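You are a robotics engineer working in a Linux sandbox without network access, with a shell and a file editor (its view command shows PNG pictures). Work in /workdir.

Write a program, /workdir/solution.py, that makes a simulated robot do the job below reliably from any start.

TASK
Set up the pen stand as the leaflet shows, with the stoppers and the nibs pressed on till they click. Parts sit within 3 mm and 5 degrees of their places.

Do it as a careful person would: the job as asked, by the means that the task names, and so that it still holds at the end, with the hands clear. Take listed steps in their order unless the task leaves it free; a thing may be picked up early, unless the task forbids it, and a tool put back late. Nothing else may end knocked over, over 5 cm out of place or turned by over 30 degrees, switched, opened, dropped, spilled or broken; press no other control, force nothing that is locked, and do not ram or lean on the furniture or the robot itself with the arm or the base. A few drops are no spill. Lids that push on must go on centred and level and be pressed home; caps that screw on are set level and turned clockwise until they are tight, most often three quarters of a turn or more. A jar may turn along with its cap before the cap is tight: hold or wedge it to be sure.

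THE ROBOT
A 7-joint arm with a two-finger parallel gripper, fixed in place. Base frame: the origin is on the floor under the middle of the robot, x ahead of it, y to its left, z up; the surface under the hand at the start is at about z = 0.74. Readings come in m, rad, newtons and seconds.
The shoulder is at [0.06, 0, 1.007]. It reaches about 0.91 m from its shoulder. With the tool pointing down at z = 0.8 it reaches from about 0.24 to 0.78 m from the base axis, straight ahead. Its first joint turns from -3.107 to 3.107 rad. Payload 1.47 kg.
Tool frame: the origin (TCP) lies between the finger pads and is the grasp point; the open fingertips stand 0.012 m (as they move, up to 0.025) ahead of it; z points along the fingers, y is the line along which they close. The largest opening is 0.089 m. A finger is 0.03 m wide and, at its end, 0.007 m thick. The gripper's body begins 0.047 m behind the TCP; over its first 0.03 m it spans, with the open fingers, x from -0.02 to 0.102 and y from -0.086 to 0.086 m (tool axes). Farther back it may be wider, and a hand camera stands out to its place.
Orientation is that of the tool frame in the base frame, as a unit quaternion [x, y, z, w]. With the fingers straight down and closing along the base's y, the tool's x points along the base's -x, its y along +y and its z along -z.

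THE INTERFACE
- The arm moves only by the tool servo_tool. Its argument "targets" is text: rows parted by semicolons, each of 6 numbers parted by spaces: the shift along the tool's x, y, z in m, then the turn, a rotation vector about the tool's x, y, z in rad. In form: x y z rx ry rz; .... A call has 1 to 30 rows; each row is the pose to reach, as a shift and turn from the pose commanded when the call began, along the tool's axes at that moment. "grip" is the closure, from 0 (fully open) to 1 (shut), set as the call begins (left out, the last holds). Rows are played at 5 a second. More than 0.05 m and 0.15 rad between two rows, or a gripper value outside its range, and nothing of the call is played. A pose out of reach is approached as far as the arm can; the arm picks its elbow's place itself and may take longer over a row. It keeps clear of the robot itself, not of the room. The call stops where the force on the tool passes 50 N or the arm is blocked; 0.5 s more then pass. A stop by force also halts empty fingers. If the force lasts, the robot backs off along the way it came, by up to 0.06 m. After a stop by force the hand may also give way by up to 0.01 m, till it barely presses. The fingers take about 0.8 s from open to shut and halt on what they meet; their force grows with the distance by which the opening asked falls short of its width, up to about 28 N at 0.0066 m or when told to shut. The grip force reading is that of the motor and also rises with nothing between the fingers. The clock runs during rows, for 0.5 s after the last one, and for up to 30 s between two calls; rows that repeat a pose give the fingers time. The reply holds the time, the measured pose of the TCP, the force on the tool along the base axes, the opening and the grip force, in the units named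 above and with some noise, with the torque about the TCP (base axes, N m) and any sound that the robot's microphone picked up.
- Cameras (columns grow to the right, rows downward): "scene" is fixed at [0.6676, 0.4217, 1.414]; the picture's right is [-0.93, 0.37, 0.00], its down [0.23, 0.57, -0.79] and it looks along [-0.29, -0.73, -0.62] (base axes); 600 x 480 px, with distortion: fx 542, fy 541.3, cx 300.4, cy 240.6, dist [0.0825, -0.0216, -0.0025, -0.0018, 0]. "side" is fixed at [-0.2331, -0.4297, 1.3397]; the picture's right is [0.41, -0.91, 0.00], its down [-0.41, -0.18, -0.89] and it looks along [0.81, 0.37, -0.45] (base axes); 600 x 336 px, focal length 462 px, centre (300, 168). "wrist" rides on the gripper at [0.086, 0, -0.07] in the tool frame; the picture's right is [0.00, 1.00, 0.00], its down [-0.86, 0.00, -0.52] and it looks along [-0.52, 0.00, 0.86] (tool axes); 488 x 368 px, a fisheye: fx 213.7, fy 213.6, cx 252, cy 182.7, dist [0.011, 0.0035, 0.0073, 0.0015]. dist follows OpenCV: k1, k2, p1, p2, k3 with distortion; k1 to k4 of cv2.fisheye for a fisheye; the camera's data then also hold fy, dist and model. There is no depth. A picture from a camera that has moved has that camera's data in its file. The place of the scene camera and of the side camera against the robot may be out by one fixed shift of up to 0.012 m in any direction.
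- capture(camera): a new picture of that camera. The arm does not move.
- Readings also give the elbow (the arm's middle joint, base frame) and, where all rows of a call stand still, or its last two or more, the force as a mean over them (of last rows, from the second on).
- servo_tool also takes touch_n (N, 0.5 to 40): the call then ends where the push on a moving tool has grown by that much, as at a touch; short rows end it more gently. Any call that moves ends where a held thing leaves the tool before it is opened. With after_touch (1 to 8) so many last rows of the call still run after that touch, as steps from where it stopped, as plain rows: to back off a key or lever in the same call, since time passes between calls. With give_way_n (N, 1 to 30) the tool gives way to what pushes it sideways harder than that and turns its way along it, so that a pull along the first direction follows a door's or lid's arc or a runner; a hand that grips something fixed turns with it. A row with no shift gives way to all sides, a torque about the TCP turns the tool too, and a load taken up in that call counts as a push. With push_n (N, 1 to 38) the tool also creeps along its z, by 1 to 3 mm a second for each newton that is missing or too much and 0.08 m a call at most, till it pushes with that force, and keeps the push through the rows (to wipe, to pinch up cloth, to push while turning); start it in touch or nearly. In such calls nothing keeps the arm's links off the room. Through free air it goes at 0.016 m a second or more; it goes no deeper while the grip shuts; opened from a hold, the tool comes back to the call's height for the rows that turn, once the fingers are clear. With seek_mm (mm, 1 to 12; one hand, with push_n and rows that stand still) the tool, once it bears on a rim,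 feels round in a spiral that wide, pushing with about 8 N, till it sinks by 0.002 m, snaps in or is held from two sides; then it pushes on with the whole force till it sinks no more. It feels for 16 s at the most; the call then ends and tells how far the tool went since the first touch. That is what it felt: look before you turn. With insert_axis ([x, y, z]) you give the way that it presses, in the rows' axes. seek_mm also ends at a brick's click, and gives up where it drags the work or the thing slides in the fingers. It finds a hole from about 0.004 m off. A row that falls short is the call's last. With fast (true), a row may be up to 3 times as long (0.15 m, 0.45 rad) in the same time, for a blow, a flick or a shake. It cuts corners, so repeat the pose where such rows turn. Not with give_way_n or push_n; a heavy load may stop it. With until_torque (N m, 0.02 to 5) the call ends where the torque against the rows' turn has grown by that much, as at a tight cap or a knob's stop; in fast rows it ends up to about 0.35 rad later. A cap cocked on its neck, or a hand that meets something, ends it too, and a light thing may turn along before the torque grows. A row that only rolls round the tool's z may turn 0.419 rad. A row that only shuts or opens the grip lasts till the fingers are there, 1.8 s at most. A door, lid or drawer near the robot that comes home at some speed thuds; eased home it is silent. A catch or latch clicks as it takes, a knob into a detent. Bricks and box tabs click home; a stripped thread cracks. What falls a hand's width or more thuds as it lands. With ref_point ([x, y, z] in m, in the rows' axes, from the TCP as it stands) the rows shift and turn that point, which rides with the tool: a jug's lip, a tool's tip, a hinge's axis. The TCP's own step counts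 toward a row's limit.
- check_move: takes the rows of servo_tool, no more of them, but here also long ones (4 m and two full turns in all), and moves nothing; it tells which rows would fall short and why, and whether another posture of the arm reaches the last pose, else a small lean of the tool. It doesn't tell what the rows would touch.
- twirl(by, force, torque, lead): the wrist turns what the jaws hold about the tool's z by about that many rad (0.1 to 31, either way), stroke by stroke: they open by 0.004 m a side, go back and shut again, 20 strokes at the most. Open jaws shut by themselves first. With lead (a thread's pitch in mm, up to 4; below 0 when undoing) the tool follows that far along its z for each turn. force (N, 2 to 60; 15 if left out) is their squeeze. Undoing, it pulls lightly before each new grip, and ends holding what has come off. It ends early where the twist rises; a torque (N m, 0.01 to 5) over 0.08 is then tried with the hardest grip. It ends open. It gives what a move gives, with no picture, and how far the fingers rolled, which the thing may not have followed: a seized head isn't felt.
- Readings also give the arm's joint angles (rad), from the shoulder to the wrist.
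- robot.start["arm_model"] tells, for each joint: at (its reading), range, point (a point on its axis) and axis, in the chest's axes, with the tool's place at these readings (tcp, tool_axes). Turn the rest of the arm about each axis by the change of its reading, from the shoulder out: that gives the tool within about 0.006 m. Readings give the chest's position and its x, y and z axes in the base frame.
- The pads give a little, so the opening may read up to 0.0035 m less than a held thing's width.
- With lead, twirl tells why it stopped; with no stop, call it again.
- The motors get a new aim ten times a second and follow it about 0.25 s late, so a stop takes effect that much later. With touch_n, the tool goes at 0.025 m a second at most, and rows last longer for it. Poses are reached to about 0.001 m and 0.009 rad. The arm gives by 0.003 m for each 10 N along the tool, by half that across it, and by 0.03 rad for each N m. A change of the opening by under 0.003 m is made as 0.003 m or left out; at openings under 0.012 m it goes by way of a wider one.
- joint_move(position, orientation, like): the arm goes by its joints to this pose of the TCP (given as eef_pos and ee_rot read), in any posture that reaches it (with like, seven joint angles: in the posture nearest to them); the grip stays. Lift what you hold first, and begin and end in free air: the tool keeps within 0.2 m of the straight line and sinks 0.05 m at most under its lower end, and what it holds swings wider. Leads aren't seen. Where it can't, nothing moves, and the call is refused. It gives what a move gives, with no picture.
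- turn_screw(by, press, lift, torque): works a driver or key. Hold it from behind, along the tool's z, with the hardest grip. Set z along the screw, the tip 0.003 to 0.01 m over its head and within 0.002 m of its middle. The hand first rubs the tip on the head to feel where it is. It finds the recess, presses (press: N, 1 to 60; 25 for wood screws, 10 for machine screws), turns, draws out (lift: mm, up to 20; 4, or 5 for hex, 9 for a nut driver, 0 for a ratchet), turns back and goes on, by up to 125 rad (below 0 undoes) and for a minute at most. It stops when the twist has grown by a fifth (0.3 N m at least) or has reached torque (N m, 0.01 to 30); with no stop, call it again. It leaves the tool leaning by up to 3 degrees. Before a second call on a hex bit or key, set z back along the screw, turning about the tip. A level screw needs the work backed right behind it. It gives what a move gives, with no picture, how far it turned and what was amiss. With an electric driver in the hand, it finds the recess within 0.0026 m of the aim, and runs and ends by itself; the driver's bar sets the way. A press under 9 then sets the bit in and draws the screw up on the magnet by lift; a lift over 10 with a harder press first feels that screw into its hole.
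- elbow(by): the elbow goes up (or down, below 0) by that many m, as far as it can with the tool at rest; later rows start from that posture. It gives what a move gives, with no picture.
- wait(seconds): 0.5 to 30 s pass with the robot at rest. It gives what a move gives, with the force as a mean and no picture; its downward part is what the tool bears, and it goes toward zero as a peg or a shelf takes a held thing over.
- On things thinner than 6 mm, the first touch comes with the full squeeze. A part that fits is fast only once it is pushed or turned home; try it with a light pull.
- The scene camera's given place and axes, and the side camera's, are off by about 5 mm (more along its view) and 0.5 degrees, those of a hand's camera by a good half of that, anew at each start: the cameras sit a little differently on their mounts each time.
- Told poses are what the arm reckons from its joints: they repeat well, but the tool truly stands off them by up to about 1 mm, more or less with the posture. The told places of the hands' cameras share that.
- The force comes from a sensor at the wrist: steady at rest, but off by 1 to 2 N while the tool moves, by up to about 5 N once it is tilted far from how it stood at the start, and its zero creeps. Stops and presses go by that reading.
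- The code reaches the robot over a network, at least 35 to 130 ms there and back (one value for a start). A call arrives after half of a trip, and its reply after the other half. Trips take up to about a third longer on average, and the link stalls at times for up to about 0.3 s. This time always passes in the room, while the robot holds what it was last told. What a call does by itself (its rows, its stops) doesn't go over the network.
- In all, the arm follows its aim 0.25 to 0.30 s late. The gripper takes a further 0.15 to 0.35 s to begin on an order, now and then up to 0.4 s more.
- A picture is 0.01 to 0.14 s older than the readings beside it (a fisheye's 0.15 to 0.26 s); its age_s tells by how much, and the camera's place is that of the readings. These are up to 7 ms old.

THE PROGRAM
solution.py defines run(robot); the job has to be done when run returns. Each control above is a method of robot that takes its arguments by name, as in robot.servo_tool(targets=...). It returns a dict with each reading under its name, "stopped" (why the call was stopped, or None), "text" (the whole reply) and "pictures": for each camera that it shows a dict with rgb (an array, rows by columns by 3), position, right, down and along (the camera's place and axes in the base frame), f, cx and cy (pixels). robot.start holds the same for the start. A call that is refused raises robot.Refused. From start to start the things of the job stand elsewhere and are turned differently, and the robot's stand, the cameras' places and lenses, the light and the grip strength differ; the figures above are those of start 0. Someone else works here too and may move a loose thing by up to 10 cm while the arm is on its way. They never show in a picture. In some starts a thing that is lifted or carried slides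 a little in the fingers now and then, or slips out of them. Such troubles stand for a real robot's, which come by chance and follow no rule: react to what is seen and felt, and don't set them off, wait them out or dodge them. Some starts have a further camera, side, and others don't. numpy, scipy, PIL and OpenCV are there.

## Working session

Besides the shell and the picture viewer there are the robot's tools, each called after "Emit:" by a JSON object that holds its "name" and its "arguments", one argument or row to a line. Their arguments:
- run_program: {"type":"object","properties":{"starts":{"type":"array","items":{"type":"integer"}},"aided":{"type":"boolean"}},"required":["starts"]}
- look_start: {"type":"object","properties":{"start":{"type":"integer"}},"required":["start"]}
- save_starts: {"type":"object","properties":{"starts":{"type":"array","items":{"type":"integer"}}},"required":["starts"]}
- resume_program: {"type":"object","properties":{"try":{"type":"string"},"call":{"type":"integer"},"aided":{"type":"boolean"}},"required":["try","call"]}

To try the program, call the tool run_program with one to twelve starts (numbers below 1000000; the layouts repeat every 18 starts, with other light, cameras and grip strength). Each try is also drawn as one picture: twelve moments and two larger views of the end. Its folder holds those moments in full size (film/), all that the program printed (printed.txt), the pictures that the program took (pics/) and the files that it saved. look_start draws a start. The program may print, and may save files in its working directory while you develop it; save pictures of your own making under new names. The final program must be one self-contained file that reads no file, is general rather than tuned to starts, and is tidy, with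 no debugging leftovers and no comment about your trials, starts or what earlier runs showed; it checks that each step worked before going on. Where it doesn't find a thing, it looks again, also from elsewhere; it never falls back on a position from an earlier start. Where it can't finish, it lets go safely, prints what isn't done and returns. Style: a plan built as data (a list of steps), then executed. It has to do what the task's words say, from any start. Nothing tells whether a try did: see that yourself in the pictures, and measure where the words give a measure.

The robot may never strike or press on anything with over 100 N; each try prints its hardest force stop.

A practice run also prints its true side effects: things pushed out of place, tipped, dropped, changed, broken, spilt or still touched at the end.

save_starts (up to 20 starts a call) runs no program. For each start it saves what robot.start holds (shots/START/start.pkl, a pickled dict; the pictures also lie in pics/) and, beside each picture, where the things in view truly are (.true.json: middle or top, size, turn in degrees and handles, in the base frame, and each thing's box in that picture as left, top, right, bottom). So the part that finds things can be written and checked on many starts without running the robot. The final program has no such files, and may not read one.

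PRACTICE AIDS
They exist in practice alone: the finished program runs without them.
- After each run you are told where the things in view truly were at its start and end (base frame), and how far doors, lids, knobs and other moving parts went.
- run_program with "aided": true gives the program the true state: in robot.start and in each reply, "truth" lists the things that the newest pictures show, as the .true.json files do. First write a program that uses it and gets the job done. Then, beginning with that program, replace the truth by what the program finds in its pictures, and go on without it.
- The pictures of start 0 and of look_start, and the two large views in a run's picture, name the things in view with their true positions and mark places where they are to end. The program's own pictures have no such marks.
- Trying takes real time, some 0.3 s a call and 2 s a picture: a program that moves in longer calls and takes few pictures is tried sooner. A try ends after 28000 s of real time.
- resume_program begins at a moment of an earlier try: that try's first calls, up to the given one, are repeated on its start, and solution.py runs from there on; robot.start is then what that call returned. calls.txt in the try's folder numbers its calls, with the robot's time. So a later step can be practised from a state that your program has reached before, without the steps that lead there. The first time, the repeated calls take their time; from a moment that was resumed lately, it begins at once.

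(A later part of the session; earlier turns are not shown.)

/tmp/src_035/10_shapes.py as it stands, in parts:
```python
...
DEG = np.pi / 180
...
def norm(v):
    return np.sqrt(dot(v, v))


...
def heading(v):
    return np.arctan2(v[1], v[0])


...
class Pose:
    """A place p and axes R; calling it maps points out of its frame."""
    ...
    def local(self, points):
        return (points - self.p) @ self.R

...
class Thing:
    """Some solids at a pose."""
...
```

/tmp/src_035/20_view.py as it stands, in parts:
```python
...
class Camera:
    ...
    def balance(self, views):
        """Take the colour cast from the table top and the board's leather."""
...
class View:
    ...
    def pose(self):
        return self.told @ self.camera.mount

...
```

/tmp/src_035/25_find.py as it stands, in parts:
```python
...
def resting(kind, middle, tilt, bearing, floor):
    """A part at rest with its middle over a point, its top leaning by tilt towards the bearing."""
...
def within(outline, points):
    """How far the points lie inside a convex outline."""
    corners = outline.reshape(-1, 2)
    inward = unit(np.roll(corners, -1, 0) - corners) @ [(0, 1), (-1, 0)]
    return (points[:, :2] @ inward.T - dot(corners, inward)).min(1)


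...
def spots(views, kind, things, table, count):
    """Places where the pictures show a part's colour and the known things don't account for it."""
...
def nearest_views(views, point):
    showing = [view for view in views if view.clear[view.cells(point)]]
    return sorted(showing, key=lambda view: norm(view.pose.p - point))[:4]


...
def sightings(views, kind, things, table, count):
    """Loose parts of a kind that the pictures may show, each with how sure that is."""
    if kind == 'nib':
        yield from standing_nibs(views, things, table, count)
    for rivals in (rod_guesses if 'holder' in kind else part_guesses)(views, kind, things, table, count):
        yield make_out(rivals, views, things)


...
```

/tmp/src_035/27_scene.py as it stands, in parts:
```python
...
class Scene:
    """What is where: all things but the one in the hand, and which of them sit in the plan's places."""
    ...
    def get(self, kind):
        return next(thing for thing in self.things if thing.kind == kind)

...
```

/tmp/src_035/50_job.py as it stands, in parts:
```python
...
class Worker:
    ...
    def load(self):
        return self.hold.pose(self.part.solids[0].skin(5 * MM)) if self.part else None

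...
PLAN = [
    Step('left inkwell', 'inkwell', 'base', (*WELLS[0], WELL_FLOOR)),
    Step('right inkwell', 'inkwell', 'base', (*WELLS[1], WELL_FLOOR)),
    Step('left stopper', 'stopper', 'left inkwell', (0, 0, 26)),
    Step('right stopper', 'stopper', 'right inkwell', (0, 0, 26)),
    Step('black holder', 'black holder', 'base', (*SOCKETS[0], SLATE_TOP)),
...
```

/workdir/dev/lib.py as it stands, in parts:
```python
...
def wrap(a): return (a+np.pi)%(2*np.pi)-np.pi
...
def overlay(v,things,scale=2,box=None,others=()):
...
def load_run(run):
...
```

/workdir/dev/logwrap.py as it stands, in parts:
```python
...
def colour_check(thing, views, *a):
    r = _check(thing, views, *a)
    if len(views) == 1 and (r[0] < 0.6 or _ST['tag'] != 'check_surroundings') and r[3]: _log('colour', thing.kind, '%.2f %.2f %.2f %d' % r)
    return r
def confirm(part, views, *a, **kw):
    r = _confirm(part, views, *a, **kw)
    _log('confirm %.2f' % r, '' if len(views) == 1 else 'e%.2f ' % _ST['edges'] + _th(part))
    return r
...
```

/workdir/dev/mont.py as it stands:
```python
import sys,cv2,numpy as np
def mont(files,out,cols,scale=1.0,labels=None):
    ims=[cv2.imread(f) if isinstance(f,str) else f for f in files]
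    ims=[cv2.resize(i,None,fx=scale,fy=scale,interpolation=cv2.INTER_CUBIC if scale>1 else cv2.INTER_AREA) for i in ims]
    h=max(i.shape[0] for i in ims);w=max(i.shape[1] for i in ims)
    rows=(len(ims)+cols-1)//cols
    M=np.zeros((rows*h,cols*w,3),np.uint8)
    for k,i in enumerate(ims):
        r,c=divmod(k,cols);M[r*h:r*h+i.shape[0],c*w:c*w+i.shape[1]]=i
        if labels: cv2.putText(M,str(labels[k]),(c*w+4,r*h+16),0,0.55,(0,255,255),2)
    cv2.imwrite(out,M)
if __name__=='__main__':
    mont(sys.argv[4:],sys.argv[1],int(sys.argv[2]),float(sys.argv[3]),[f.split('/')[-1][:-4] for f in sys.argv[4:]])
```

```bash
cd /workdir && n=$(grep -n "> seat_held right nib" runs/038_start287/trace.txt | head -1 | cut -d: -f1); sed -n "$((n-16)),$((n+62))p" runs/038_start287/trace.txt | cut -c1-175 | grep -v "capture$\|colour nib" | sed 's/stopped in row.*force on the tool.*/TOUCH/; s/ j([^)]*)//'
```

```text
  refit 0.67 moved(-0.0 0.0 -0.0) nib@(572.4 149.2 753.7) t90.0 h-132 [err(-0.6 -0.8 -0.3) t90 y-40]
  confirm 0.62 
  > check_surroundings  cpu1352
  #464 t1667 r3  (573.6 150.6 800.6) lean0 F(-0.9 -0.6 0.9) gap20.1 gf0  
  #465 t1669 r6 touch_n=4 (573.6 149.7 776.2) lean0 F(-0.6 -0.6 0.8) gap20.1 gf0  
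  #466 t1670 r1 grip=1 (573.5 149.7 776.2) lean0 F(-0.6 -0.7 0.9) gap8.1 gf28  
  #467 t1672 r6  (574.2 150.4 821.0) lean0 F(-0.7 -0.7 0.6) gap8.1 gf28  
  > inspect_hold  cpu1356
   hold (17.9 0.0 22.5) (-1.000 -0.000 0.001) nib@(573.5 149.5 798.5) t90.0 h-132 [err(0.5 0.5 -0.5) t92 y-43]
  = True
  hold (17.9 0.0 22.5) (-1.000 -0.000 0.001) nib@(573.5 149.5 798.5) t90.0 h-132 [err(0.5 0.5 -0.5) t92 y-43]
> advance right nib cpu1357
 > seat_held right nib (616.0 262.2 912.2)t90 cpu1357
  > line_up right nib (616.0 262.2 912.2)t90 cpu1357
   #469 t1679 r30  (599.1 220.1 956.8) lean58 F(-0.8 -0.8 0.6) gap8.1 gf28  
   #470 t1682 r15  (616.2 261.8 957.4) lean90 F(-1.0 -0.9 0.8) gap8.1 gf28  
   > inspect_hold  cpu1367
    hold (17.9 0.0 22.5) (-1.000 -0.000 0.001) nib@(635.9 250.9 958.4) t0.5 h-119 [err(0.9 -0.1 0.4) t2 y77]
   > inspect_carrier right nib  cpu1368
    refit 0.92 moved(-1.1 0.6 -0.0) base@(689.5 293.2 752.0) t0.4 h-169
    refit 0.59 moved(-0.1 0.0 0.0) red holder@(632.6 252.5 838.0) t0.8 h-169 [err(-1.4 1.5 -1.0) t1 y96]
    colour red holder 0.99 0.92 1.00 3225
    confirm 0.58 
   > check_surroundings  cpu1368
   #472 t1684 r7 touch_n=2 (613.1 264.6 932.7) lean90 F(-0.9 -1.0 0.9) gap8.1 gf28  
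   > inspect_hold  cpu1370
    hold (17.9 0.0 22.5) (-1.000 -0.000 0.001) nib@(632.8 253.7 933.7) t0.5 h-119 [err(0.8 -0.3 0.7) t2 y77]
   > inspect_carrier right nib  cpu1370
    confirm 0.61 e0.62 red holder@(632.6 252.5 838.1) t0.8 h-169 [err(-1.4 1.5 -0.9) t1 y96]
   = (613.6 263.9 912.1)t90
  > insert right nib (613.6 263.9 912.1)t90 cpu1371
   #474 t1686 r2  (613.5 263.3 932.8) lean90 F(-0.8 -0.8 0.8) gap8.1 gf28  
   #475 t1687 r2  (613.5 263.4 932.8) lean90 F(-0.8 -0.9 0.7) gap8.1 gf28  
   #476 t1688 r2  (614.2 264.9 932.9) lean90 F(-0.8 -0.8 0.8) gap8.1 gf28  
   #477 t1689 r10 touch_n=2 (613.5 264.3 921.2) lean90 F(-0.8 -0.9 1.4) gap8.1 gf28 TOUCH
   #478 t1690 r2  (613.2 264.0 931.1) lean90 F(-0.6 -0.9 0.7) gap8.1 gf28  
   #479 t1691 r2  (614.8 263.6 931.3) lean90 F(-0.6 -0.9 0.6) gap8.1 gf28  
   #480 t1692 r2  (613.7 262.5 930.8) lean89 F(-0.7 -0.8 0.9) gap8.1 gf28  
   #481 t1693 r2  (613.5 263.6 931.3) lean89 F(-0.9 -0.8 0.5) gap8.1 gf28  
   #482 t1695 r10 touch_n=2 (614.2 263.1 921.1) lean90 F(-0.7 -0.8 1.6) gap8.1 gf28 TOUCH
   #483 t1696 r2  (613.6 263.0 931.4) lean89 F(-0.8 -0.8 0.8) gap8.1 gf28  
   #484 t1697 r2  (613.1 263.3 931.2) lean90 F(-0.6 -0.8 0.9) gap8.1 gf28  
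   #485 t1698 r2  (612.2 263.1 931.4) lean90 F(-0.6 -0.6 1.1) gap8.1 gf28  
   #486 t1700 r10 touch_n=2 (612.6 263.3 921.4) lean90 F(-0.7 -0.9 1.7) gap8.1 gf28 TOUCH
   #487 t1700 r2  (612.6 263.1 931.0) lean89 F(-0.4 -0.9 0.8) gap8.1 gf27  
   #488 t1701 r2  (615.5 265.1 931.4) lean90 F(-0.7 -0.8 0.8) gap8.1 gf28  
   #489 t1702 r2  (615.0 264.7 931.7) lean90 F(-0.7 -0.8 0.9) gap8.1 gf28  
   #490 t1704 r10 touch_n=2 (614.9 264.5 921.2) lean90 F(-0.8 -1.0 1.1) gap8.1 gf28 TOUCH
   #491 t1705 r2  (614.5 264.5 931.2) lean90 F(-0.7 -0.9 0.7) gap8.1 gf28  
   #492 t1706 r2  (612.0 264.6 931.3) lean90 F(-0.6 -0.8 0.7) gap8.1 gf28  
   #493 t1707 r2  (612.3 265.1 931.3) lean90 F(-0.8 -0.9 1.1) gap8.1 gf27  
   #494 t1709 r10 touch_n=2 (612.8 264.6 921.2) lean90 F(-0.5 -0.9 1.4) gap8.1 gf28 TOUCH
   #495 t1710 r2  (612.6 264.7 931.1) lean90 F(-0.6 -0.9 0.8) gap8.1 gf28  
   #496 t1711 r2  (614.0 265.7 932.0) lean90 F(-0.7 -0.8 0.8) gap8.1 gf28  
   #497 t1713 r10 touch_n=2 (614.0 266.5 912.4) lean90 F(-0.6 -0.8 1.6) gap8.1 gf28 TOUCH
  > release  cpu1394
   #498 t1714 r1 grip=0.843 (613.3 266.3 912.0) lean90 F(-0.3 -1.2 1.2) gap14.4 gf0  ['heard: thud']
   #499 t1716 r6  (613.7 266.1 957.8) lean90 F(-0.5 -1.2 0.9) gap14.4 gf0  ['heard: thud']
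   = nib@(633.8 255.7 913.4) t0.4 h-119 [err(1.8 1.7 -19.6) t2 y77]
  > check_seated right nib nib@(633.8 255.7 913.4) t0.4 h-119 [err(1.8 1.7 -19.6) t2 y77] cpu1396
   refit 0.07 moved(0.3 0.5 -0.0) nib@(633.6 253.5 913.1) t0.4 h-119 [err(-127.4 -22.5 2.1) t1 y-142]
   confirm 0.01 
   !  the right nib is not seen in its place
  !  the right nib is not seen in its place
 !  the right nib is not seen in its place
> recover  cpu1397
 #501 t1717 r1 grip=0.775 (613.7 266.1 957.5) lean90 F(-0.5 -1.2 1.0) gap20.4 gf0  
 #502 t1719 r6  (613.4 266.0 1002.6) lean90 F(-0.7 -0.9 0.8) gap20.4 gf0  
> survey 10 cpu1398
 #503 t1725 r30  (476.1 126.0 1069.3) lean11 F(-0.6 -1.1 0.7) gap20.4 gf0  
 #504 t1727 r7  (449.8 99.9 1070.2) lean0 F(-0.4 -0.7 0.6) gap20.4 gf0  
```

```bash
cd /workdir && for r in 038_start287 036_start289; do n=$(grep -n "red holder is not where" runs/$r/trace.txt | head -1 | cut -d: -f1); sed -n "$((n-16)),$((n))p" runs/$r/trace.txt | cut -c1-175 | grep -v "colour nib" | sed 's/stopped in row.*force on the tool.*/TOUCH/; s/ j([^)]*)//'; echo; done; grep -A6 "> insert left nib" runs/034_start27[0-3]/trace.txt | grep "#" | cut -c1-150| sed 's/stopped in row.*/TOUCH/; s/ j([^)]*)//; s/.*trace.txt//' | head -12; grep "> insert left nib" runs/034_start27[0-3]/trace.txt
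```

```text
   hold (16.9 -0.0 22.4) (-1.000 0.000 0.002) nib@(509.8 388.4 798.6) t90.0 h-46 [err(0.8 0.4 -0.4) t91 y41]
  = True
  hold (16.9 -0.0 22.4) (-1.000 0.000 0.002) nib@(509.8 388.4 798.6) t90.0 h-46 [err(0.8 0.4 -0.4) t91 y41]
> advance right nib cpu1460
 > seat_held right nib (615.5 262.6 911.0)t90 cpu1460
  > line_up right nib (615.5 262.6 911.0)t90 cpu1460
   #527 t1803 r30  (605.7 273.7 956.1) lean84 F(-0.8 -1.1 0.9) gap8.1 gf27  
   #528 t1804 r4  (615.5 262.1 956.2) lean90 F(-0.5 -0.9 1.0) gap8.1 gf28  
   > inspect_hold  cpu1467
    #529 capture
    hold (16.9 -0.0 22.4) (-1.000 0.000 0.002) nib@(635.1 251.2 958.4) t0.1 h151 [err(1.1 0.2 0.4) t0 y136]
   > inspect_carrier right nib  cpu1468
    refit 0.60 moved(-1.9 -0.2 -0.0) base@(688.2 293.2 752.5) t0.1 h-169
    refit 0.30 moved(0.0 -0.0 -0.0) red holder@(631.8 250.6 838.0) t0.7 h-169 [err(-2.2 -0.4 -1.0) t1 y96]
    colour red holder 0.84 0.83 0.96 3225
    confirm 0.27 
    !  the red holder is not where it was

   #361 capture
   hold (22.0 -0.0 22.3) (-1.000 0.000 -0.002) nib@(589.3 273.3 799.3) t90.0 h173 [err(-0.7 -0.7 -1.7) t90 y-97]
  = True
  hold (22.0 -0.0 22.3) (-1.000 0.000 -0.002) nib@(589.3 273.3 799.3) t90.0 h173 [err(-0.7 -0.7 -1.7) t90 y-97]
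> advance right nib cpu599
 > seat_held right nib (610.0 226.4 916.5)t90 cpu599
  > line_up right nib (610.0 226.4 916.5)t90 cpu599
   #362 t638 r30  (598.5 250.2 961.0) lean45 F(0.2 0.1 0.4) gap8.1 gf28  
   #363 t643 r23  (609.9 226.4 961.3) lean90 F(-0.3 0.2 0.6) gap8.1 gf28  
   > inspect_hold  cpu611
    #364 capture
    hold (22.0 -0.0 22.3) (-1.000 0.000 -0.002) nib@(629.2 215.3 958.3) t0.1 h-30 [err(1.2 -1.7 0.3) t0 y18]
   > inspect_carrier right nib  cpu612
    refit 0.00 moved(0.0 0.0 0.0) base@(659.7 151.4 752.9) t0.0 h90
    refit 0.62 moved(-0.0 -0.1 -0.2) red holder@(629.8 215.0 838.2) t0.2 h90 [err(-0.2 -1.0 0.2) t0 y104]
    confirm 0.00 
    !  the red holder is not where it was

-   #185 t306 r2  (612.6 -183.2 944.2) lean0 F(-0.1 -0.4 0.0) gap8.1 gf28  
-   #186 t308 r10 touch_n=2 (613.2 -183.3 924.5) lean0 F(-0.2 -0.4 0.8) gap8.1 gf29 TOUCH
-   #187 t309 r2  (613.9 -183.2 924.2) lean0 F(-0.2 -0.3 4.0) gap8.1 gf28  
-   #188 t310 r2  (613.8 -183.1 924.1) lean0 F(-0.1 -0.3 6.7) gap8.1 gf27  
-   #189 t311 r2  (613.7 -183.7 924.0) lean0 F(-0.1 -0.4 8.8) gap8.1 gf28  
-   #202 t320 r2  (630.5 87.3 944.9) lean0 F(-0.2 -0.2 -0.3) gap8.0 gf28  
-   #203 t321 r2  (629.7 88.2 943.8) lean1 F(-0.1 0.1 0.0) gap8.0 gf28  
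-   #204 t323 r10 touch_n=2 (630.6 87.6 923.9) lean1 F(-0.2 0.1 0.3) gap8.0 gf28 TOUCH
-   #205 t324 r2  (631.1 87.3 923.7) lean1 F(-0.3 -0.1 4.5) gap8.0 gf28  
-   #206 t325 r2  (631.1 88.1 923.6) lean0 F(-0.3 -0.2 6.5) gap8.0 gf27  
-   #235 t378 r2  (662.4 376.9 947.4) lean12 F(-0.3 0.2 0.7) gap8.2 gf28  
-   #236 t380 r10 touch_n=2 (663.1 377.0 935.2) lean12 F(0.2 0.4 0.9) gap8.2 gf27 TOUCH
runs/034_start270/trace.txt:  > insert left nib (612.9 -183.0 924.2)t180 cpu321
runs/034_start271/trace.txt:  > insert left nib (630.0 87.9 924.1)t180 cpu323
runs/034_start272/trace.txt:  > insert left nib (662.5 376.7 926.8)t168 cpu379
runs/034_start273/trace.txt:  > insert left nib (467.0 254.8 924.0)t180 cpu305
```

```bash
cd /workdir && cat dev/k6.py; cat > dev/n3.py <<'EOF'
from lib import *
for f in sorted(glob.glob('/workdir/runs/*/shots.pkl')):
    L=pickle.load(open(f,'rb'))['log']; seen={}
    for c in L:
        for t in c['truth'] or []:
            if t['name']=='gilt nib' and abs(t['tilt'])>30 and c['tag'] in('survey','take') and t['centre'][2]<0.8:
                seen.setdefault(tuple(np.round(np.array(t['centre'])*200).astype(int)*5),[]).append(c['tag'][0])
    if seen: print(f.split('/')[-2],' '.join('z%d:%ds%dt'%(k[2],v.count('s'),v.count('t')) for k,v in seen.items()))
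EOF
python3 dev/n3.py; du -sh runs
```

```text
# regression: Scene() on logged surveys against truth
from lib import *
import itertools,time
def job(a):
    run,g=a
    V=load_run(run); V.cam.balance([V[g[0]]]); t0=time.time()
    if g[0]<6: V.cam.mount=Pose()
    out=''
    for n in (5,9):
        views=[V[k] for k in g[:n]]
        try: S=Scene(PLAN,views)
        except Trouble as e: S=None; out+=' '+str(e)
        if S and S.complete or len(g)<=n: break
    if not S: return f'{run} #{g[0]} FAIL {out}'
    tr={(t['name'],tuple(np.round(t['centre'],2))):t for v in views for t in v.truth or []}
    T=[t for t in truth_things(tr.values()) if t.kind in STOCK]
    mine=[t for t in S.things if t.kind in STOCK]
    for t in T:
        c=np.array(t.truth['centre']); m=[u for u in mine if u.kind==t.kind and norm(u.middle-c)<.008]
        if not m: out+=' MISS %s%s t%d'%(t.kind,c,t.truth['tilt'])
        elif norm(m[0].middle-c)>.004 or abs(m[0].pose.tilt/DEG-t.truth['tilt'])>10: out+=' OFF %s%s t%d/%d'%(t.kind,((m[0].middle-c)*1000).round(1),m[0].pose.tilt/DEG,t.truth['tilt'])
    for u in mine:
        if T and not any(u.kind==t.kind and norm(u.middle-t.truth['centre'])<.008 for t in T): out+=' FALSE %s%s'%(u.kind,u.middle.round(3))
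    return f'{run} #{g[0]} v{len(views)} placed{len(S.placed)-1} {"" if S.complete else "INCOMPLETE"} {time.time()-t0:.0f}s'+out
if __name__=='__main__':
    from multiprocessing import Pool
    jobs=[]
    for pat in sys.argv[1:]:
      for r in sorted(glob.glob(f'runs/{pat}*/shots.pkl')):
        run=r.split('/')[1]; V=load_run(run); G=[[c['n'] for c in g] for tag,g in itertools.groupby(V.log,key=lambda c:c['tag'] in ('survey','look_for_board')) if tag]
        G=[g for g in G if len(g)>=5]
        jobs+=[(run,g[:9]) for g in G[:3]+G[3:][-1:]]
    n=0
    for l in Pool(2).imap(job,jobs):
        n+=1
        if any(w in l for w in('MISS','OFF','FALSE','FAIL','INCOM')): print(l,flush=True)
    print(n,'surveys')
018_start45 z745:55s1t
018_start47 z745:89s0t
019_start55 z755:10s2t z780:20s1t
020_start79 z785:74s9t
020_start87 z785:73s5t
021_start102 z755:25s0t
021_start91 z755:25s0t
021_start93 z780:5s1t z780:5s0t
021_start95 z780:23s1t
021_start99 z785:18s2t
022_start113 z755:5s2t
022_start117 z770:14s1t
022_start120 z785:5s1t
025_start142 z5:42s4t
030_start220 z785:5s2t z745:5s2t
030_start221 z755:25s0t
031_start229 z785:10s3t
031_start230 z755:30s1t
031_start231 z755:35s3t
031_start233 z755:5s2t z755:0s1t
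031_start234 z755:5s2t
031_start235 z785:5s3t
032_start240 z785:10s2t z745:20s5t z785:5s1t
032_start241 z785:42s5t z755:25s3t
032_start243 z785:20s6t z785:5s3t z745:5s2t z780:20s3t z780:55s0t z745:55s0t
032_start246 z755:10s2t z755:10s3t
032_start249 z755:10s2t z785:10s2t z780:40s4t
032_start251 z745:49s1t
032_start252 z755:10s2t z745:10s5t z755:5s1t z755:0s1t
032_start255 z745:24s7t z755:19s3t z755:0s1t
036_start289 z745:5s1t z755:5s1t
038_start287 z755:95s9t z755:5s1t z755:5s1t z755:0s1t
4.2G	runs
```

```bash
cd /workdir && cat src/20_view.py
```

```text
# -------------------------------------------------------------------- pictures

# The shades of each stuff: log red/green, log blue/green and log brightness, then their spreads.
SHADES = {
    GREEN: [(-0.26, -0.25, 4.4, 0.10, 0.08, 0.35), (-0.16, -0.16, 5.0, 0.05, 0.05, 0.22)],
    LEATHER: [(0.71, -0.57, 3.7, 0.07, 0.16, 0.30), (0.57, -0.31, 4.3, 0.05, 0.06, 0.18),
              (0.48, -0.21, 4.6, 0.05, 0.05, 0.18)],
    WOOD: [(0.42, -1.12, 3.8, 0.04, 0.20, 0.27), (0.34, -0.69, 4.5, 0.04, 0.10, 0.18),
           (0.27, -0.40, 4.9, 0.04, 0.08, 0.20)],
    SLATE: [(0.00, -0.03, 4.0, 0.08, 0.09, 0.28), (-0.03, 0.00, 4.6, 0.04, 0.05, 0.28)],
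    GREY: [(0.03, -0.08, 3.4, 0.18, 0.15, 0.50), (-0.03, 0.00, 4.6, 0.04, 0.05, 0.28)],
    BRASS: [(0.34, -1.65, 3.6, 0.08, 0.28, 0.33), (0.25, -1.05, 4.3, 0.05, 0.18, 0.27),
            (0.20, -0.70, 4.8, 0.05, 0.12, 0.26), (0.13, -0.40, 5.2, 0.05, 0.12, 0.18)],
    WHITE: [(0.15, -0.22, 4.3, 0.12, 0.11, 0.35), (0.04, -0.07, 5.2, 0.05, 0.06, 0.25),
            (0.01, -0.03, 5.5, 0.04, 0.05, 0.20)],
    RED: [(1.30, -1.22, 3.4, 0.12, 0.20, 0.25), (1.05, -0.85, 4.0, 0.14, 0.25, 0.30)],
    BLACK: [(0.42, -0.58, 2.65, 0.16, 0.28, 0.22), (0.15, -0.20, 3.3, 0.15, 0.20, 0.30)],
    HAND: [(0.11, -0.45, 3.1, 0.15, 0.28, 0.53)],
    PAPER: [(0.10, -0.16, 4.8, 0.05, 0.07, 0.30), (0.05, -0.08, 5.3, 0.04, 0.05, 0.22)],
}
SHADES[DARK_WOOD] = SHADES[WOOD]


def tones(rgb):
    logs = np.log(cv2.GaussianBlur(rgb, (0, 0), 0.7) + 6)
    return np.stack([logs[..., 0] - logs[..., 1], logs[..., 2] - logs[..., 1], logs.mean(-1)], -1)


def likelihoods(tone):
    """The log likelihood of each stuff for each of these tones."""
    def likelihood(shade):
        return -4.5 * np.log1p((((tone - shade[:3]) / shade[3:]) ** 2).sum(-1) / 6) - np.log(shade[3:]).sum()

    return np.stack([np.max([*map(likelihood, np.float32(SHADES[stuff]))], 0) for stuff in sorted(SHADES)], -1)


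class Camera:
    """What is learnt about the wrist camera: how it sits on its mount, and its colour cast."""

    def __init__(self):
        self.mount, self.tint = Pose(), np.zeros(3, np.float32)

    def balance(self, views):
        """Take the colour cast from the table top and the board's leather."""
        tone = np.vstack([tones(view.rgb)[::4, ::4].reshape(-1, 3) for view in views])
        offs = [tone - SHADES[stuff][-1][:3] for stuff in (GREEN, LEATHER)]
        bins = [np.linspace(-0.31, 0.31, 32)] * 2 + [np.linspace(-0.85, 0.85, 18)]
        votes = np.prod([gaussian_filter(np.histogramdd(off, bins)[0], 1.5) for off in offs], 0)
        tint = [edges[k:k + 2].mean() for edges, k in zip(bins, np.unravel_index(votes.argmax(), votes.shape))]
        near = [off[norm((off - tint) / (0.05, 0.05, 0.3)) < 2] for off in offs]
        if min(map(len, near)) > 50:
            self.tint = np.mean([np.median(off, 0) for off in near], 0).astype(np.float32)


class View:
    """One picture of the wrist camera."""

    def __init__(self, picture, told, camera, tool, gap):
        self.rgb = picture['rgb'].astype(np.float32)
        self.focal = np.array([picture['f'], picture.get('fy', picture['f'])])
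        self.centre = np.array([picture['cx'], picture['cy']])
        self.dist = np.array(picture['dist'], float)
        self.told, self.camera = told, camera
        self.hand = Thing('hand', tool, fingers(gap, grow=2) + PALM)
        self.size = np.array(self.rgb.shape[1::-1])

    @property
    def pose(self):
        return self.told @ self.camera.mount

    @cached_property
    def matches(self):
        """How well each pixel suits each stuff, from 0 to 1."""
        logs = likelihoods(tones(self.rgb) - self.camera.tint)
        return np.clip(1 + (logs - np.maximum(logs.max(-1, keepdims=True), 1)) / 6, 0, 1)

    @cached_property
    def glints(self):
        """How much yellower each pixel is than those round it, from 0 to 1."""
        blueness = np.clip(200 + 80 * tones(self.rgb)[..., 1], 0, 255).astype(np.uint8)
        return np.clip((cv2.medianBlur(blueness, 19).astype(np.float32) - blueness - 3) / 20, 0, 1)

    @cached_property
    def clear(self):
        """The pixels that show the room, not the hand or the lens's rim."""
        pixels = np.stack(np.meshgrid(*(np.arange(1.5, n, 4) for n in self.size)), -1)
        free = cast([self.hand], self.pose.p, self.rays(pixels).reshape(-1, 3))[1].reshape(pixels.shape[:2]) != HAND
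        free = cv2.erode((free & self.inside(pixels, 0)).astype(np.uint8), np.ones((3, 3)), borderValue=0)
        return cv2.resize(free, tuple(self.size), interpolation=cv2.INTER_NEAREST) > 0

    def cells(self, points):
        """The rows and columns at which the points show."""
        q = np.clip(self.project(points) + 0.5, 0, self.size - 1).astype(int)
        return q[..., 1], q[..., 0]

    def bend(self, theta):
        """The fisheye's law: how far from the centre, in focal lengths, a ray at this angle shows."""
        return theta * np.polyval([*self.dist[::-1], 1], theta ** 2)

    def project(self, points):
        q = self.pose.local(points)
        r = np.hypot(q[..., 0], q[..., 1]) + 1e-12
        return q[..., :2] * (self.bend(np.arctan2(r, q[..., 2])) / r)[..., None] * self.focal + self.centre

    def rays(self, pixels):
        q = (pixels - self.centre) / self.focal
        r = norm(q) + 1e-12
        table = np.linspace(0, 1.6, 400)
        theta = np.interp(r, self.bend(table), table)
        return np.concatenate([q * (np.sin(theta) / r)[..., None], np.cos(theta)[..., None]], -1) @ self.pose.R.T

    def inside(self, pixels, margin=5):
        return (((pixels > margin) & (pixels < self.size - margin)).all(-1)
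                & (norm(pixels - self.centre) < 0.485 * self.size[0] - margin))

    def sample(self, image, pixels):
        q = pixels.astype(np.float32)
        return cv2.remap(image, q[..., 0], q[..., 1], cv2.INTER_CUBIC, borderMode=cv2.BORDER_REPLICATE)

    def visible_edges(self, thing, others):
        """The thing's edge points that nothing hides, with their directions."""
        eye = self.pose.p
        points, tangents = thing.outline(eye)
        keep = self.inside(self.project(points)) & (norm(np.cross(unit(points - eye), tangents)) > 0.2)
        points, tangents = points[keep], tangents[keep]
        depth, _ = cast([thing, self.hand, *others], eye, unit(points - eye), shrink=0.25 * MM)
        keep = depth > norm(points - eye) - 0.8 * MM
        return points[keep], tangents[keep]

    def find_edges(self, points, tangents, reach):
        """For each point: the picture's normal, the offset of the real edge along it and its strength."""
        pixels = self.project(points)
        along = unit(self.project(points + tangents * 0.2 * MM) - pixels)
        normal = np.stack([-along[:, 1], along[:, 0]], 1)
        steps = np.arange(-reach - 1, reach + 1.01, 0.5)
        line = pixels[:, None] + steps[:, None] * normal[:, None]
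        colours = sum(self.sample(self.rgb, line + s * along[:, None]) for s in (-1, 0, 1)) / 3
        slope = norm(colours[:, 2:] - colours[:, :-2]) / np.sqrt(colours[:, 1:-1].mean(-1).clip(0) + 15)
        peak = (slope[:, 1:-1] >= slope[:, 2:]) & (slope[:, 1:-1] > slope[:, :-2])
        merit = peak * np.sqrt(slope[:, 1:-1]) * np.exp(-(steps[2:-2] / reach) ** 2)
        rows, k = np.arange(len(points)), merit.argmax(1) + 1
        a, b, c = slope[rows, k - 1], slope[rows, k], slope[rows, k + 1]
        offset = steps[k + 1] + 0.25 * np.clip((c - a) / (2 * b - a - c + 1e-9), -1, 1)
        return normal, offset, np.where(merit.max(1) > 0, b, 0)


def fit(views, things, sigmas, others=(), reaches=(4, 3, 2, 1.5, 1.5), mount_sigma=None):
    """Move the things (and, with mount_sigma, the camera) till their edges meet those of the pictures.

    sigmas holds for each thing how far it may be off: six figures (shift, turn)
    and the axes that they refer to. Returns each thing's share of edges found.
    """
    n = 6 * len(things) + 6
    prior, moved = np.zeros((n, n)), np.zeros(n)
    for k, (sigma, axes) in enumerate([*sigmas, (mount_sigma or [1e-7] * 6, np.eye(3))]):
        frame = np.kron(np.eye(2), axes)
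        prior[6 * k:6 * k + 6, 6 * k:6 * k + 6] = frame @ np.diag(np.array(sigma, float) ** -2) @ frame.T
    for reach in reaches:
        rows, offsets, weights, owners = [np.zeros((0, n))], [np.zeros(0)], [np.zeros(0)], [np.zeros(0)]
        for view in views:
            camera = view.pose
            for k, thing in enumerate(things):
                points, tangents = view.visible_edges(thing, [t for t in (*things, *others) if t is not thing])
                if len(points) < 4:
                    continue
                normal, offset, strength = view.find_edges(points, tangents, reach)
                pixels = view.project(points)
                g = np.stack([dot(view.project(points + 1e-5 * e) - pixels, normal) for e in np.eye(3)], 1) / 1e-5
                row = np.zeros((len(points), n))
                row[:, 6 * k:6 * k + 6] = np.hstack([g, np.cross(points - thing.pose.p, g)])
                row[:, -6:] = -np.hstack([g @ camera.R, np.cross(points - camera.p, g) @ camera.R])
                rows.append(row)
                offsets.append(offset)
                weights.append(np.clip(strength / 1.5, 0, 1) ** 2)
                owners.append(np.full(len(points), k))
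        rows, offsets, weights, owners = np.vstack(rows), *map(np.concatenate, (offsets, weights, owners))
        step = np.zeros(n)
        for scale in (1.0, 0.6, 0.4, 0.3, 0.3):
            w = weights / (1 + ((offsets - rows @ step) / (scale * reach)) ** 2) ** 2
            step = np.linalg.solve(rows.T @ (rows * w[:, None]) + prior, rows.T @ (w * offsets) - prior @ moved)
        moved += step
        for k, thing in enumerate(things):
            thing.pose = Pose(thing.pose.p + step[6 * k:6 * k + 3], turn(step[6 * k + 3:6 * k + 6]) @ thing.pose.R)
        if mount_sigma:
            views[0].camera.mount = views[0].camera.mount @ Pose(step[-6:-3], turn(step[-3:]))
    found = (np.abs(offsets - rows @ step) < 0.7) & (weights > 0.15)
    return [found[owners == k].sum() / max(np.sum(owners == k), 12) for k in range(len(things))]
```

```bash
cd /workdir && cat > dev/n4.py <<'EOF'
# cache, for surveys with a lying nib, the scene without loose nibs
from lib import *
import itertools,time
def cases():
    out=[]
    for r in sorted(glob.glob('runs/*/shots.pkl')):
        run=r.split('/')[1]; L=pickle.load(open(r,'rb'))['log']; per={}
        for tag,g in itertools.groupby(L,key=lambda c:c['tag'] in ('survey','look_for_board')):
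            g=list(g)
            if not tag or len(g)<5 or g[0]['gap']<.003: continue
            nibs={tuple(np.round(t['centre'],2)):t for c in g for t in c['truth'] or [] if t['name']=='gilt nib' and t['tilt']>30 and .7<t['centre'][2]<.8}
            if len(nibs)!=1: continue
            k=next(iter(nibs)); per[k]=per.get(k,0)+1
            if per[k]<=2: out.append((run,[c['n'] for c in g[:9]],nibs[k]))
    return out
def job(a):
    run,g,t=a; f=f'dev/nibs/{run}_{g[0]}.pkl'
    if os.path.exists(f): return f
    try:
        V=load_run(run); V.cam.balance([V[g[0]]]); views=[V[k] for k in g[:5]]
        keep=Scene.find_loose; Scene.find_loose=lambda s,kind,count,found: kind=='nib' or keep(s,kind,count,found)
        try: S=Scene(PLAN,views)
        finally: Scene.find_loose=keep
    except Exception as e: return f+' '+repr(e)
    pickle.dump(dict(run=run,g=g,t=t,things=[(u.kind,u.pose.p,u.pose.R) for u in S.things],table=S.table,mount=(V.cam.mount.p,V.cam.mount.R),tint=V.cam.tint),open(f,'wb'))
    return f
def load_case(f):
    d=pickle.load(open(f,'rb')); V=load_run(d['run']); V.cam.mount=Pose(*d['mount']); V.cam.tint=d['tint']
    return d,V,[Thing(k,Pose(p,R)) for k,p,R in d['things']]
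if __name__=='__main__':
    from multiprocessing import Pool
    os.makedirs('dev/nibs',exist_ok=True); C=cases(); print(len(C))
    for l in Pool(2).imap(job,C):
        if ' ' in l: print(l,flush=True)
EOF
export OMP_NUM_THREADS=1 OPENBLAS_NUM_THREADS=1; time timeout 575 python3 dev/n4.py; ls dev/nibs | wc -l
```

```text
58
58
real	5m33.876s
user	10m45.334s
sys	0m5.628s
```

```bash
cd /workdir && cat > dev/n5.py <<'EOF'
# lying-nib detection on cached cases
from n4 import *
def test(f):
    d,V,things=load_case(f); t=d['t']; c=np.array(t['centre']); t0=time.time()
    views=[V[k] for k in d['g'][:5]]
    true=[np.array(u['centre']) for v in views for u in v.truth or [] if u['name']=='gilt nib' and u['tilt']<30]
    things=[u for u in things if u.kind!='nib' or any(norm(u.middle-p)<.01 for p in true)]
    out=[]
    for sure,p in sightings(views,'nib',things,d['table'],5):
        if p is not None and sure>0.15: out.append((sure,p))
    out.sort(key=lambda e:-e[0])
    def show(s,p):
        near=norm((p.middle-c)[:2])<.02
        if not near: return 'x%.2f'%s
        if p.standing: return 'S%.2f'%s
        return 'L%.2f(%.0fmm,%d)'%(s,norm(p.middle-c)*1e3,wrap(heading(p.pose.axis)-(t['yaw']-90)*DEG)/DEG)
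    return '%s z%d t%d %s %.0fs'%(f[9:-4],c[2]*1e3,t['tilt'],' '.join(show(*e) for e in out[:4]),time.time()-t0)
if __name__=='__main__':
    from multiprocessing import Pool
    for l in Pool(2).imap(test,sorted(glob.glob('dev/nibs/*.pkl'))): print(l,flush=True)
EOF
export OMP_NUM_THREADS=1 OPENBLAS_NUM_THREADS=1; time timeout 575 python3 dev/n5.py
```

```text
018_start45_257 z744 t90 L0.73(2mm,-177) S0.31 5s
018_start45_305 z744 t90 L0.78(1mm,179) S0.33 S0.26 7s
018_start47_279 z744 t95 L0.34(15mm,-160) x0.30 x0.26 x0.26 6s
018_start47_521 z744 t95 x0.30 x0.26 x0.25 x0.20 7s
019_start55_278 z754 t90 L0.63(1mm,178) S0.30 x0.18 5s
019_start55_357 z778 t90 L0.77(1mm,179) L0.77(1mm,-179) S0.24 x0.19 9s
020_start79_172 z784 t90 L0.44(2mm,-172) L0.39(1mm,-173) x0.18 6s
020_start79_197 z784 t90 L0.48(2mm,-176) x0.40 L0.36(1mm,-173) 6s
020_start87_178 z784 t90 L0.56(3mm,178) L0.56(3mm,178) S0.19 x0.18 9s
020_start87_262 z784 t90 L0.64(2mm,-178) L0.64(2mm,-178) x0.31 S0.17 9s
021_start102_287 z754 t90 L0.55(8mm,-1) x0.27 x0.21 x0.21 11s
021_start91_259 z754 t90 L0.55(1mm,0) S0.37 S0.18 x0.17 7s
021_start93_284 z779 t108 L0.62(1mm,8) L0.61(1mm,8) x0.55 S0.53 10s
021_start93_325 z779 t105 L0.59(1mm,6) L0.59(2mm,5) x0.51 S0.49 9s
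021_start95_298 z778 t90 L0.54(0mm,179) x0.43 S0.27 x0.22 7s
021_start95_370 z778 t90 L0.58(2mm,-177) L0.57(2mm,177) S0.27 x0.18 10s
021_start99_332 z784 t90 L0.56(1mm,179) L0.56(1mm,179) 8s
021_start99_365 z784 t90 L0.61(1mm,-178) L0.61(1mm,-179) 6s
022_start113_201 z754 t90 L0.49(1mm,176) x0.44 x0.40 x0.34 12s
022_start117_284 z768 t35 S0.55 x0.17 6s
022_start117_334 z768 t35 S0.69 x0.35 4s
022_start120_278 z784 t90 L0.65(0mm,179) L0.62(1mm,175) S0.18 6s
030_start220_256 z783 t75 L0.78(1mm,-18) L0.68(1mm,-10) S0.32 6s
030_start220_340 z744 t90 L0.88(1mm,179) 5s
030_start221_216 z754 t90 L0.68(1mm,-175) L0.68(1mm,-175) x0.39 x0.38 12s
031_start229_231 z784 t90 L0.58(2mm,-179) L0.57(2mm,-179) 9s
031_start229_248 z784 t90 L0.60(2mm,-177) L0.59(2mm,-176) S0.23 7s
031_start230_247 z754 t90 L0.50(1mm,-175) x0.30 S0.27 S0.22 9s
031_start230_315 z754 t90 L0.50(1mm,-174) S0.27 S0.27 6s
031_start231_230 z757 t82 S0.47 x0.41 S0.39 L0.33(5mm,-37) 11s
031_start231_250 z757 t82 S0.52 L0.50(4mm,165) S0.34 x0.17 8s
031_start233_232 z754 t90 L0.57(1mm,-1) S0.45 S0.42 7s
031_start234_197 z754 t90 L0.49(1mm,0) x0.21 7s
031_start235_334 z784 t90 L0.66(1mm,-179) L0.66(1mm,-179) L0.65(3mm,172) 7s
032_start240_337 z784 t90 L0.66(1mm,5) L0.61(2mm,-5) x0.16 6s
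032_start240_468 z744 t90 L0.63(1mm,0) 5s
032_start240_484 z744 t90 L0.67(1mm,4) x0.15 5s
032_start241_498 z784 t90 L0.44(1mm,-172) L0.44(1mm,-172) 6s
032_start241_522 z784 t90 L0.40(1mm,-174) 4s
032_start241_737 z754 t90 L0.46(4mm,177) S0.27 S0.25 6s
032_start243_317 z784 t90 L0.60(1mm,3) L0.60(1mm,3) 7s
032_start243_333 z784 t90 L0.59(2mm,2) L0.58(2mm,2) S0.44 x0.29 12s
032_start243_549 z778 t90 L0.70(2mm,-179) S0.31 S0.26 8s
032_start246_310 z754 t90 L0.59(1mm,3) S0.37 S0.34 S0.27 7s
032_start246_364 z754 t90 x0.56 L0.56(0mm,177) 6s
032_start249_333 z754 t90 L0.56(1mm,4) S0.35 S0.24 S0.23 8s
032_start249_534 z778 t90 L0.68(0mm,-175) S0.57 S0.20 8s
032_start249_555 z778 t90 L0.58(1mm,-173) L0.58(8mm,7) S0.45 S0.38 8s
032_start251_700 z744 t90 L0.61(6mm,-177) 5s
032_start251_733 z744 t90 L0.57(5mm,-177) S0.24 4s
032_start252_315 z754 t90 L0.58(0mm,-176) S0.22 S0.19 6s
032_start255_349 z744 t90 L0.73(0mm,3) x0.34 x0.28 x0.25 11s
036_start289_251 z744 t90 L0.65(2mm,0) S0.36 x0.31 S0.21 8s
036_start289_342 z754 t90 L0.56(1mm,-2) S0.26 S0.19 6s
038_start287_2 z754 t90 S0.35 S0.35 x0.26 x0.22 9s
038_start287_41 z754 t90 S0.40 S0.38 x0.25 x0.24 8s
038_start287_505 z754 t90 L0.57(2mm,0) x0.19 x0.18 x0.17 12s
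038_start287_587 z754 t90 L0.67(1mm,1) x0.23 x0.22 x0.21 9s
real	3m37.773s
user	7m7.556s
sys	0m2.080s
```

```bash
cd /workdir && cat > dev/n6.py <<'EOF'
from n4 import *
ims=[]
for name in sys.argv[1:]:
    d,V,things=load_case(f'dev/nibs/{name}.pkl'); t=d['t']; c=np.array(t['centre']); views=[V[k] for k in d['g'][:5]]
    true=[np.array(u['centre']) for v in views for u in v.truth or [] if u['name']=='gilt nib' and u['tilt']<30]
    things=[u for u in things if u.kind!='nib' or any(norm(u.middle-p)<.01 for p in true)]
    print(name,'spots',[int(norm((s-c)[:2])*1e3) for s in spots(views,'nib',things,d['table'],9)])
    for b in (90,270):
        p=resting('nib',c,90*DEG,(t['yaw']-b)*DEG,c[2]-.0038); near=nearest_views(views,c)
        s=confirm(p,near,things); print('  ',len(near),'%.2f'%s,np.round(colour_check(p,near,things),2),((p.middle-c)*1e3).round())
    ims.append(np.hstack([overlay(v,[],4,(c,28)) for v in views]))
cv2.imwrite('/tmp/p.png',np.vstack(ims))
EOF
timeout 300 python3 dev/n6.py 018_start47_279 031_start231_230 038_start287_2 038_start287_41 022_start117_284
```

```text
018_start47_279 spots [338, 25, 295, 362, 352, 391, 356, 219, 280]
   3 0.23 [  0.77   0.77   0.62 224.  ] [1. 1. 0.]
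   3 0.23 [  0.77   0.77   0.62 224.  ] [1. 1. 0.]Traceback (most recent call last):
  File "/workdir/dev/n6.py", line 11, in <module>
    ims.append(np.hstack([overlay(v,[],4,(c,28)) for v in views]))
               ~~~~~~~~~^^^^^^^^^^^^^^^^^^^^^^^^^^^^^^^^^^^^^^^^^
    return _nx.concatenate(arrs, 1, dtype=dtype, casting=casting)
           ~~~~~~~~~~~~~~~^^^^^^^^^^^^^^^^^^^^^^^^^^^^^^^^^^^^^^^
ValueError: all the input array dimensions except for the concatenation axis must match exactly, but along dimension 0, the array at index 0 has size 224 and the array at index 1 has size 51
```

View /tmp/p.png

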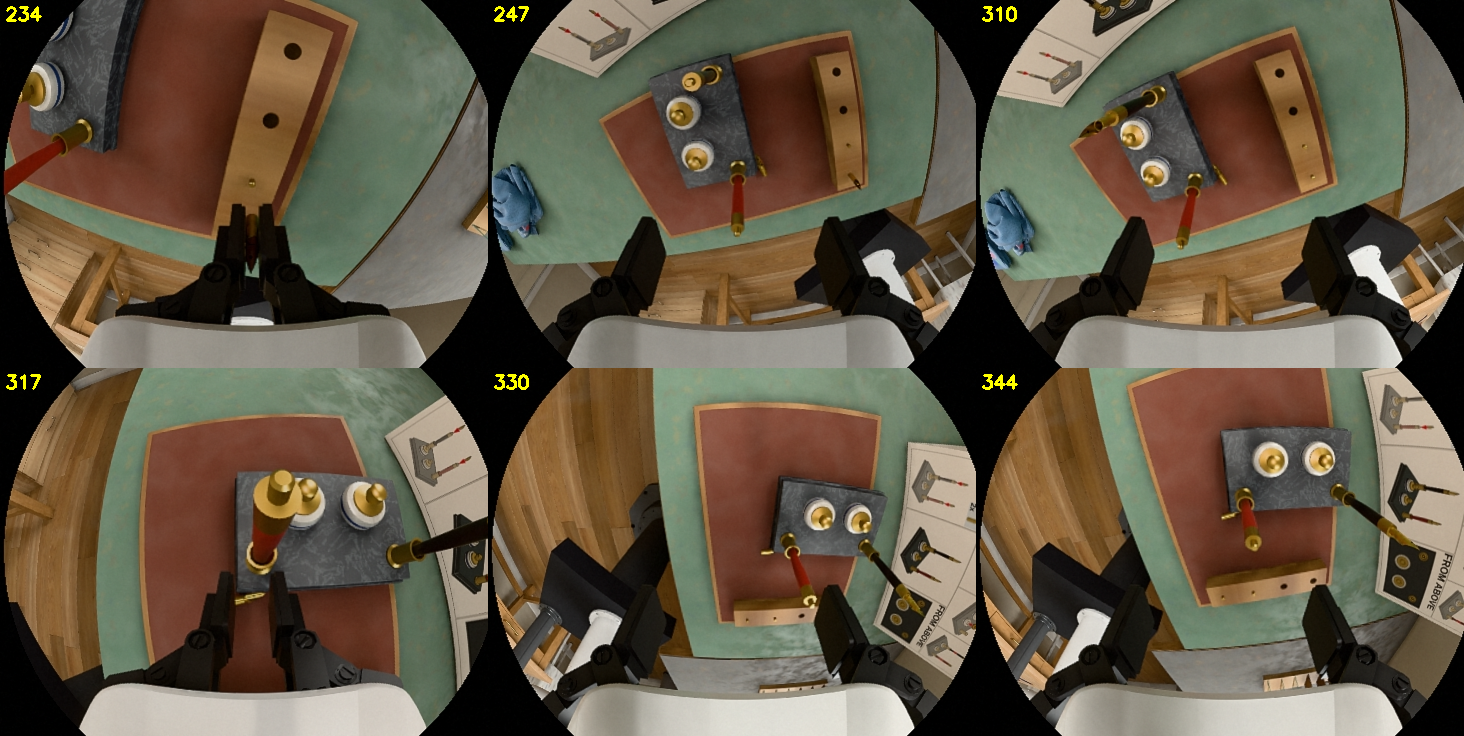

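```bash
cd /workdir && sed -i 's/ims.append(np.hstack(\[overlay(v,\[\],4,(c,28)) for v in views\]))/ims.append(np.hstack([cv2.resize(cv2.getRectSubPix(v.rgb[...,::-1].astype(np.uint8),(48,48),tuple(np.clip(v.project(c),0,v.size-1).tolist())),None,fx=3.5,fy=3.5,interpolation=cv2.INTER_CUBIC) for v in views]))/; s/for b in (90,270)/for b in (90,)/' dev/n6.py && timeout 300 python3 dev/n6.py 018_start47_279 031_start231_230 038_start287_2 038_start287_41 022_start117_284
```

```text
018_start47_279 spots [338, 25, 295, 362, 352, 391, 356, 219, 280]
   3 0.23 [  0.77   0.77   0.62 224.  ] [1. 1. 0.]
031_start231_230 spots [7, 291, 292, 298, 305, 339, 291, 352, 314]
   4 0.59 [  0.82   0.65   0.99 334.  ] [-1. -2.  0.]
038_start287_2 spots [427, 378, 351, 324, 410, 383, 435, 0, 350]
   4 0.66 [  0.9    0.86   1.   446.  ] [0. 0. 0.]
038_start287_41 spots [276, 396, 368, 278, 290, 421, 304, 4, 282]
   4 0.59 [  0.85   0.77   1.   518.  ] [ 0.  1. -0.]
022_start117_284 spots [1, 52, 6, 196, 194, 169, 72, 101, 46]
   4 0.33 [  0.69   0.26   0.92 293.  ] [ 3.  7. -0.]
```

```bash
cd /workdir && cat > dev/n7.py <<'EOF'
from n4 import *
def test(f):
    d,V,things=load_case(f); t=d['t']; c=np.array(t['centre']); views=[V[k] for k in d['g'][:5]]
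    true=[np.array(u['centre']) for v in views for u in v.truth or [] if u['name']=='gilt nib' and u['tilt']<30]
    things=[u for u in things if u.kind!='nib' or any(norm(u.middle-p)<.01 for p in true)]
    S=spots(views,'nib',things,d['table'],14); b=things[0]
    rank=next((k for k,s in enumerate(S) if norm((s-c)[:2])<.018),99)
    out=(np.abs(b.pose.local(S))-b.solids[0].high)[:,:2].max(1)
    return rank,'%s rank%d out%d | '%(f[9:-4],rank,(np.abs(b.pose.local(c))-b.solids[0].high)[:2].max()*1e3)+' '.join('%d/%d'%(o*1e3,w*1e3) for o,w in zip(out[:min(rank,8)],within(d['table'],S)))
if __name__=='__main__':
    from multiprocessing import Pool
    R=[]
    for r,l in Pool(2).imap(test,sorted(glob.glob('dev/nibs/*.pkl'))):
        R.append(r)
        if r>1: print(l,flush=True)
    print(Counter(R))
EOF
export OMP_NUM_THREADS=1 OPENBLAS_NUM_THREADS=1; timeout 500 python3 dev/n7.py
```

```text
018_start47_279 rank99 out102 | -38/218 81/5 -50/229 -32/212 -27/206 -5/336 -5/298 -2/123
018_start47_521 rank99 out102 | -4/337 -3/296 -1/121 -2/208 -2/168 -2/87 -3/250 -2/338
021_start102_287 rank2 out-17 | -46/317 -65/237
038_start287_2 rank7 out-80 | 244/77 196/127 169/153 143/179 214/105 190/130 236/83
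038_start287_41 rank7 out-80 | 99/211 201/112 177/135 99/211 96/212 223/90 95/212
038_start287_505 rank4 out-35 | 245/64 166/142 208/101 140/168
Counter({0: 48, 1: 4, 99: 2, 7: 2, 2: 1, 4: 1})
```

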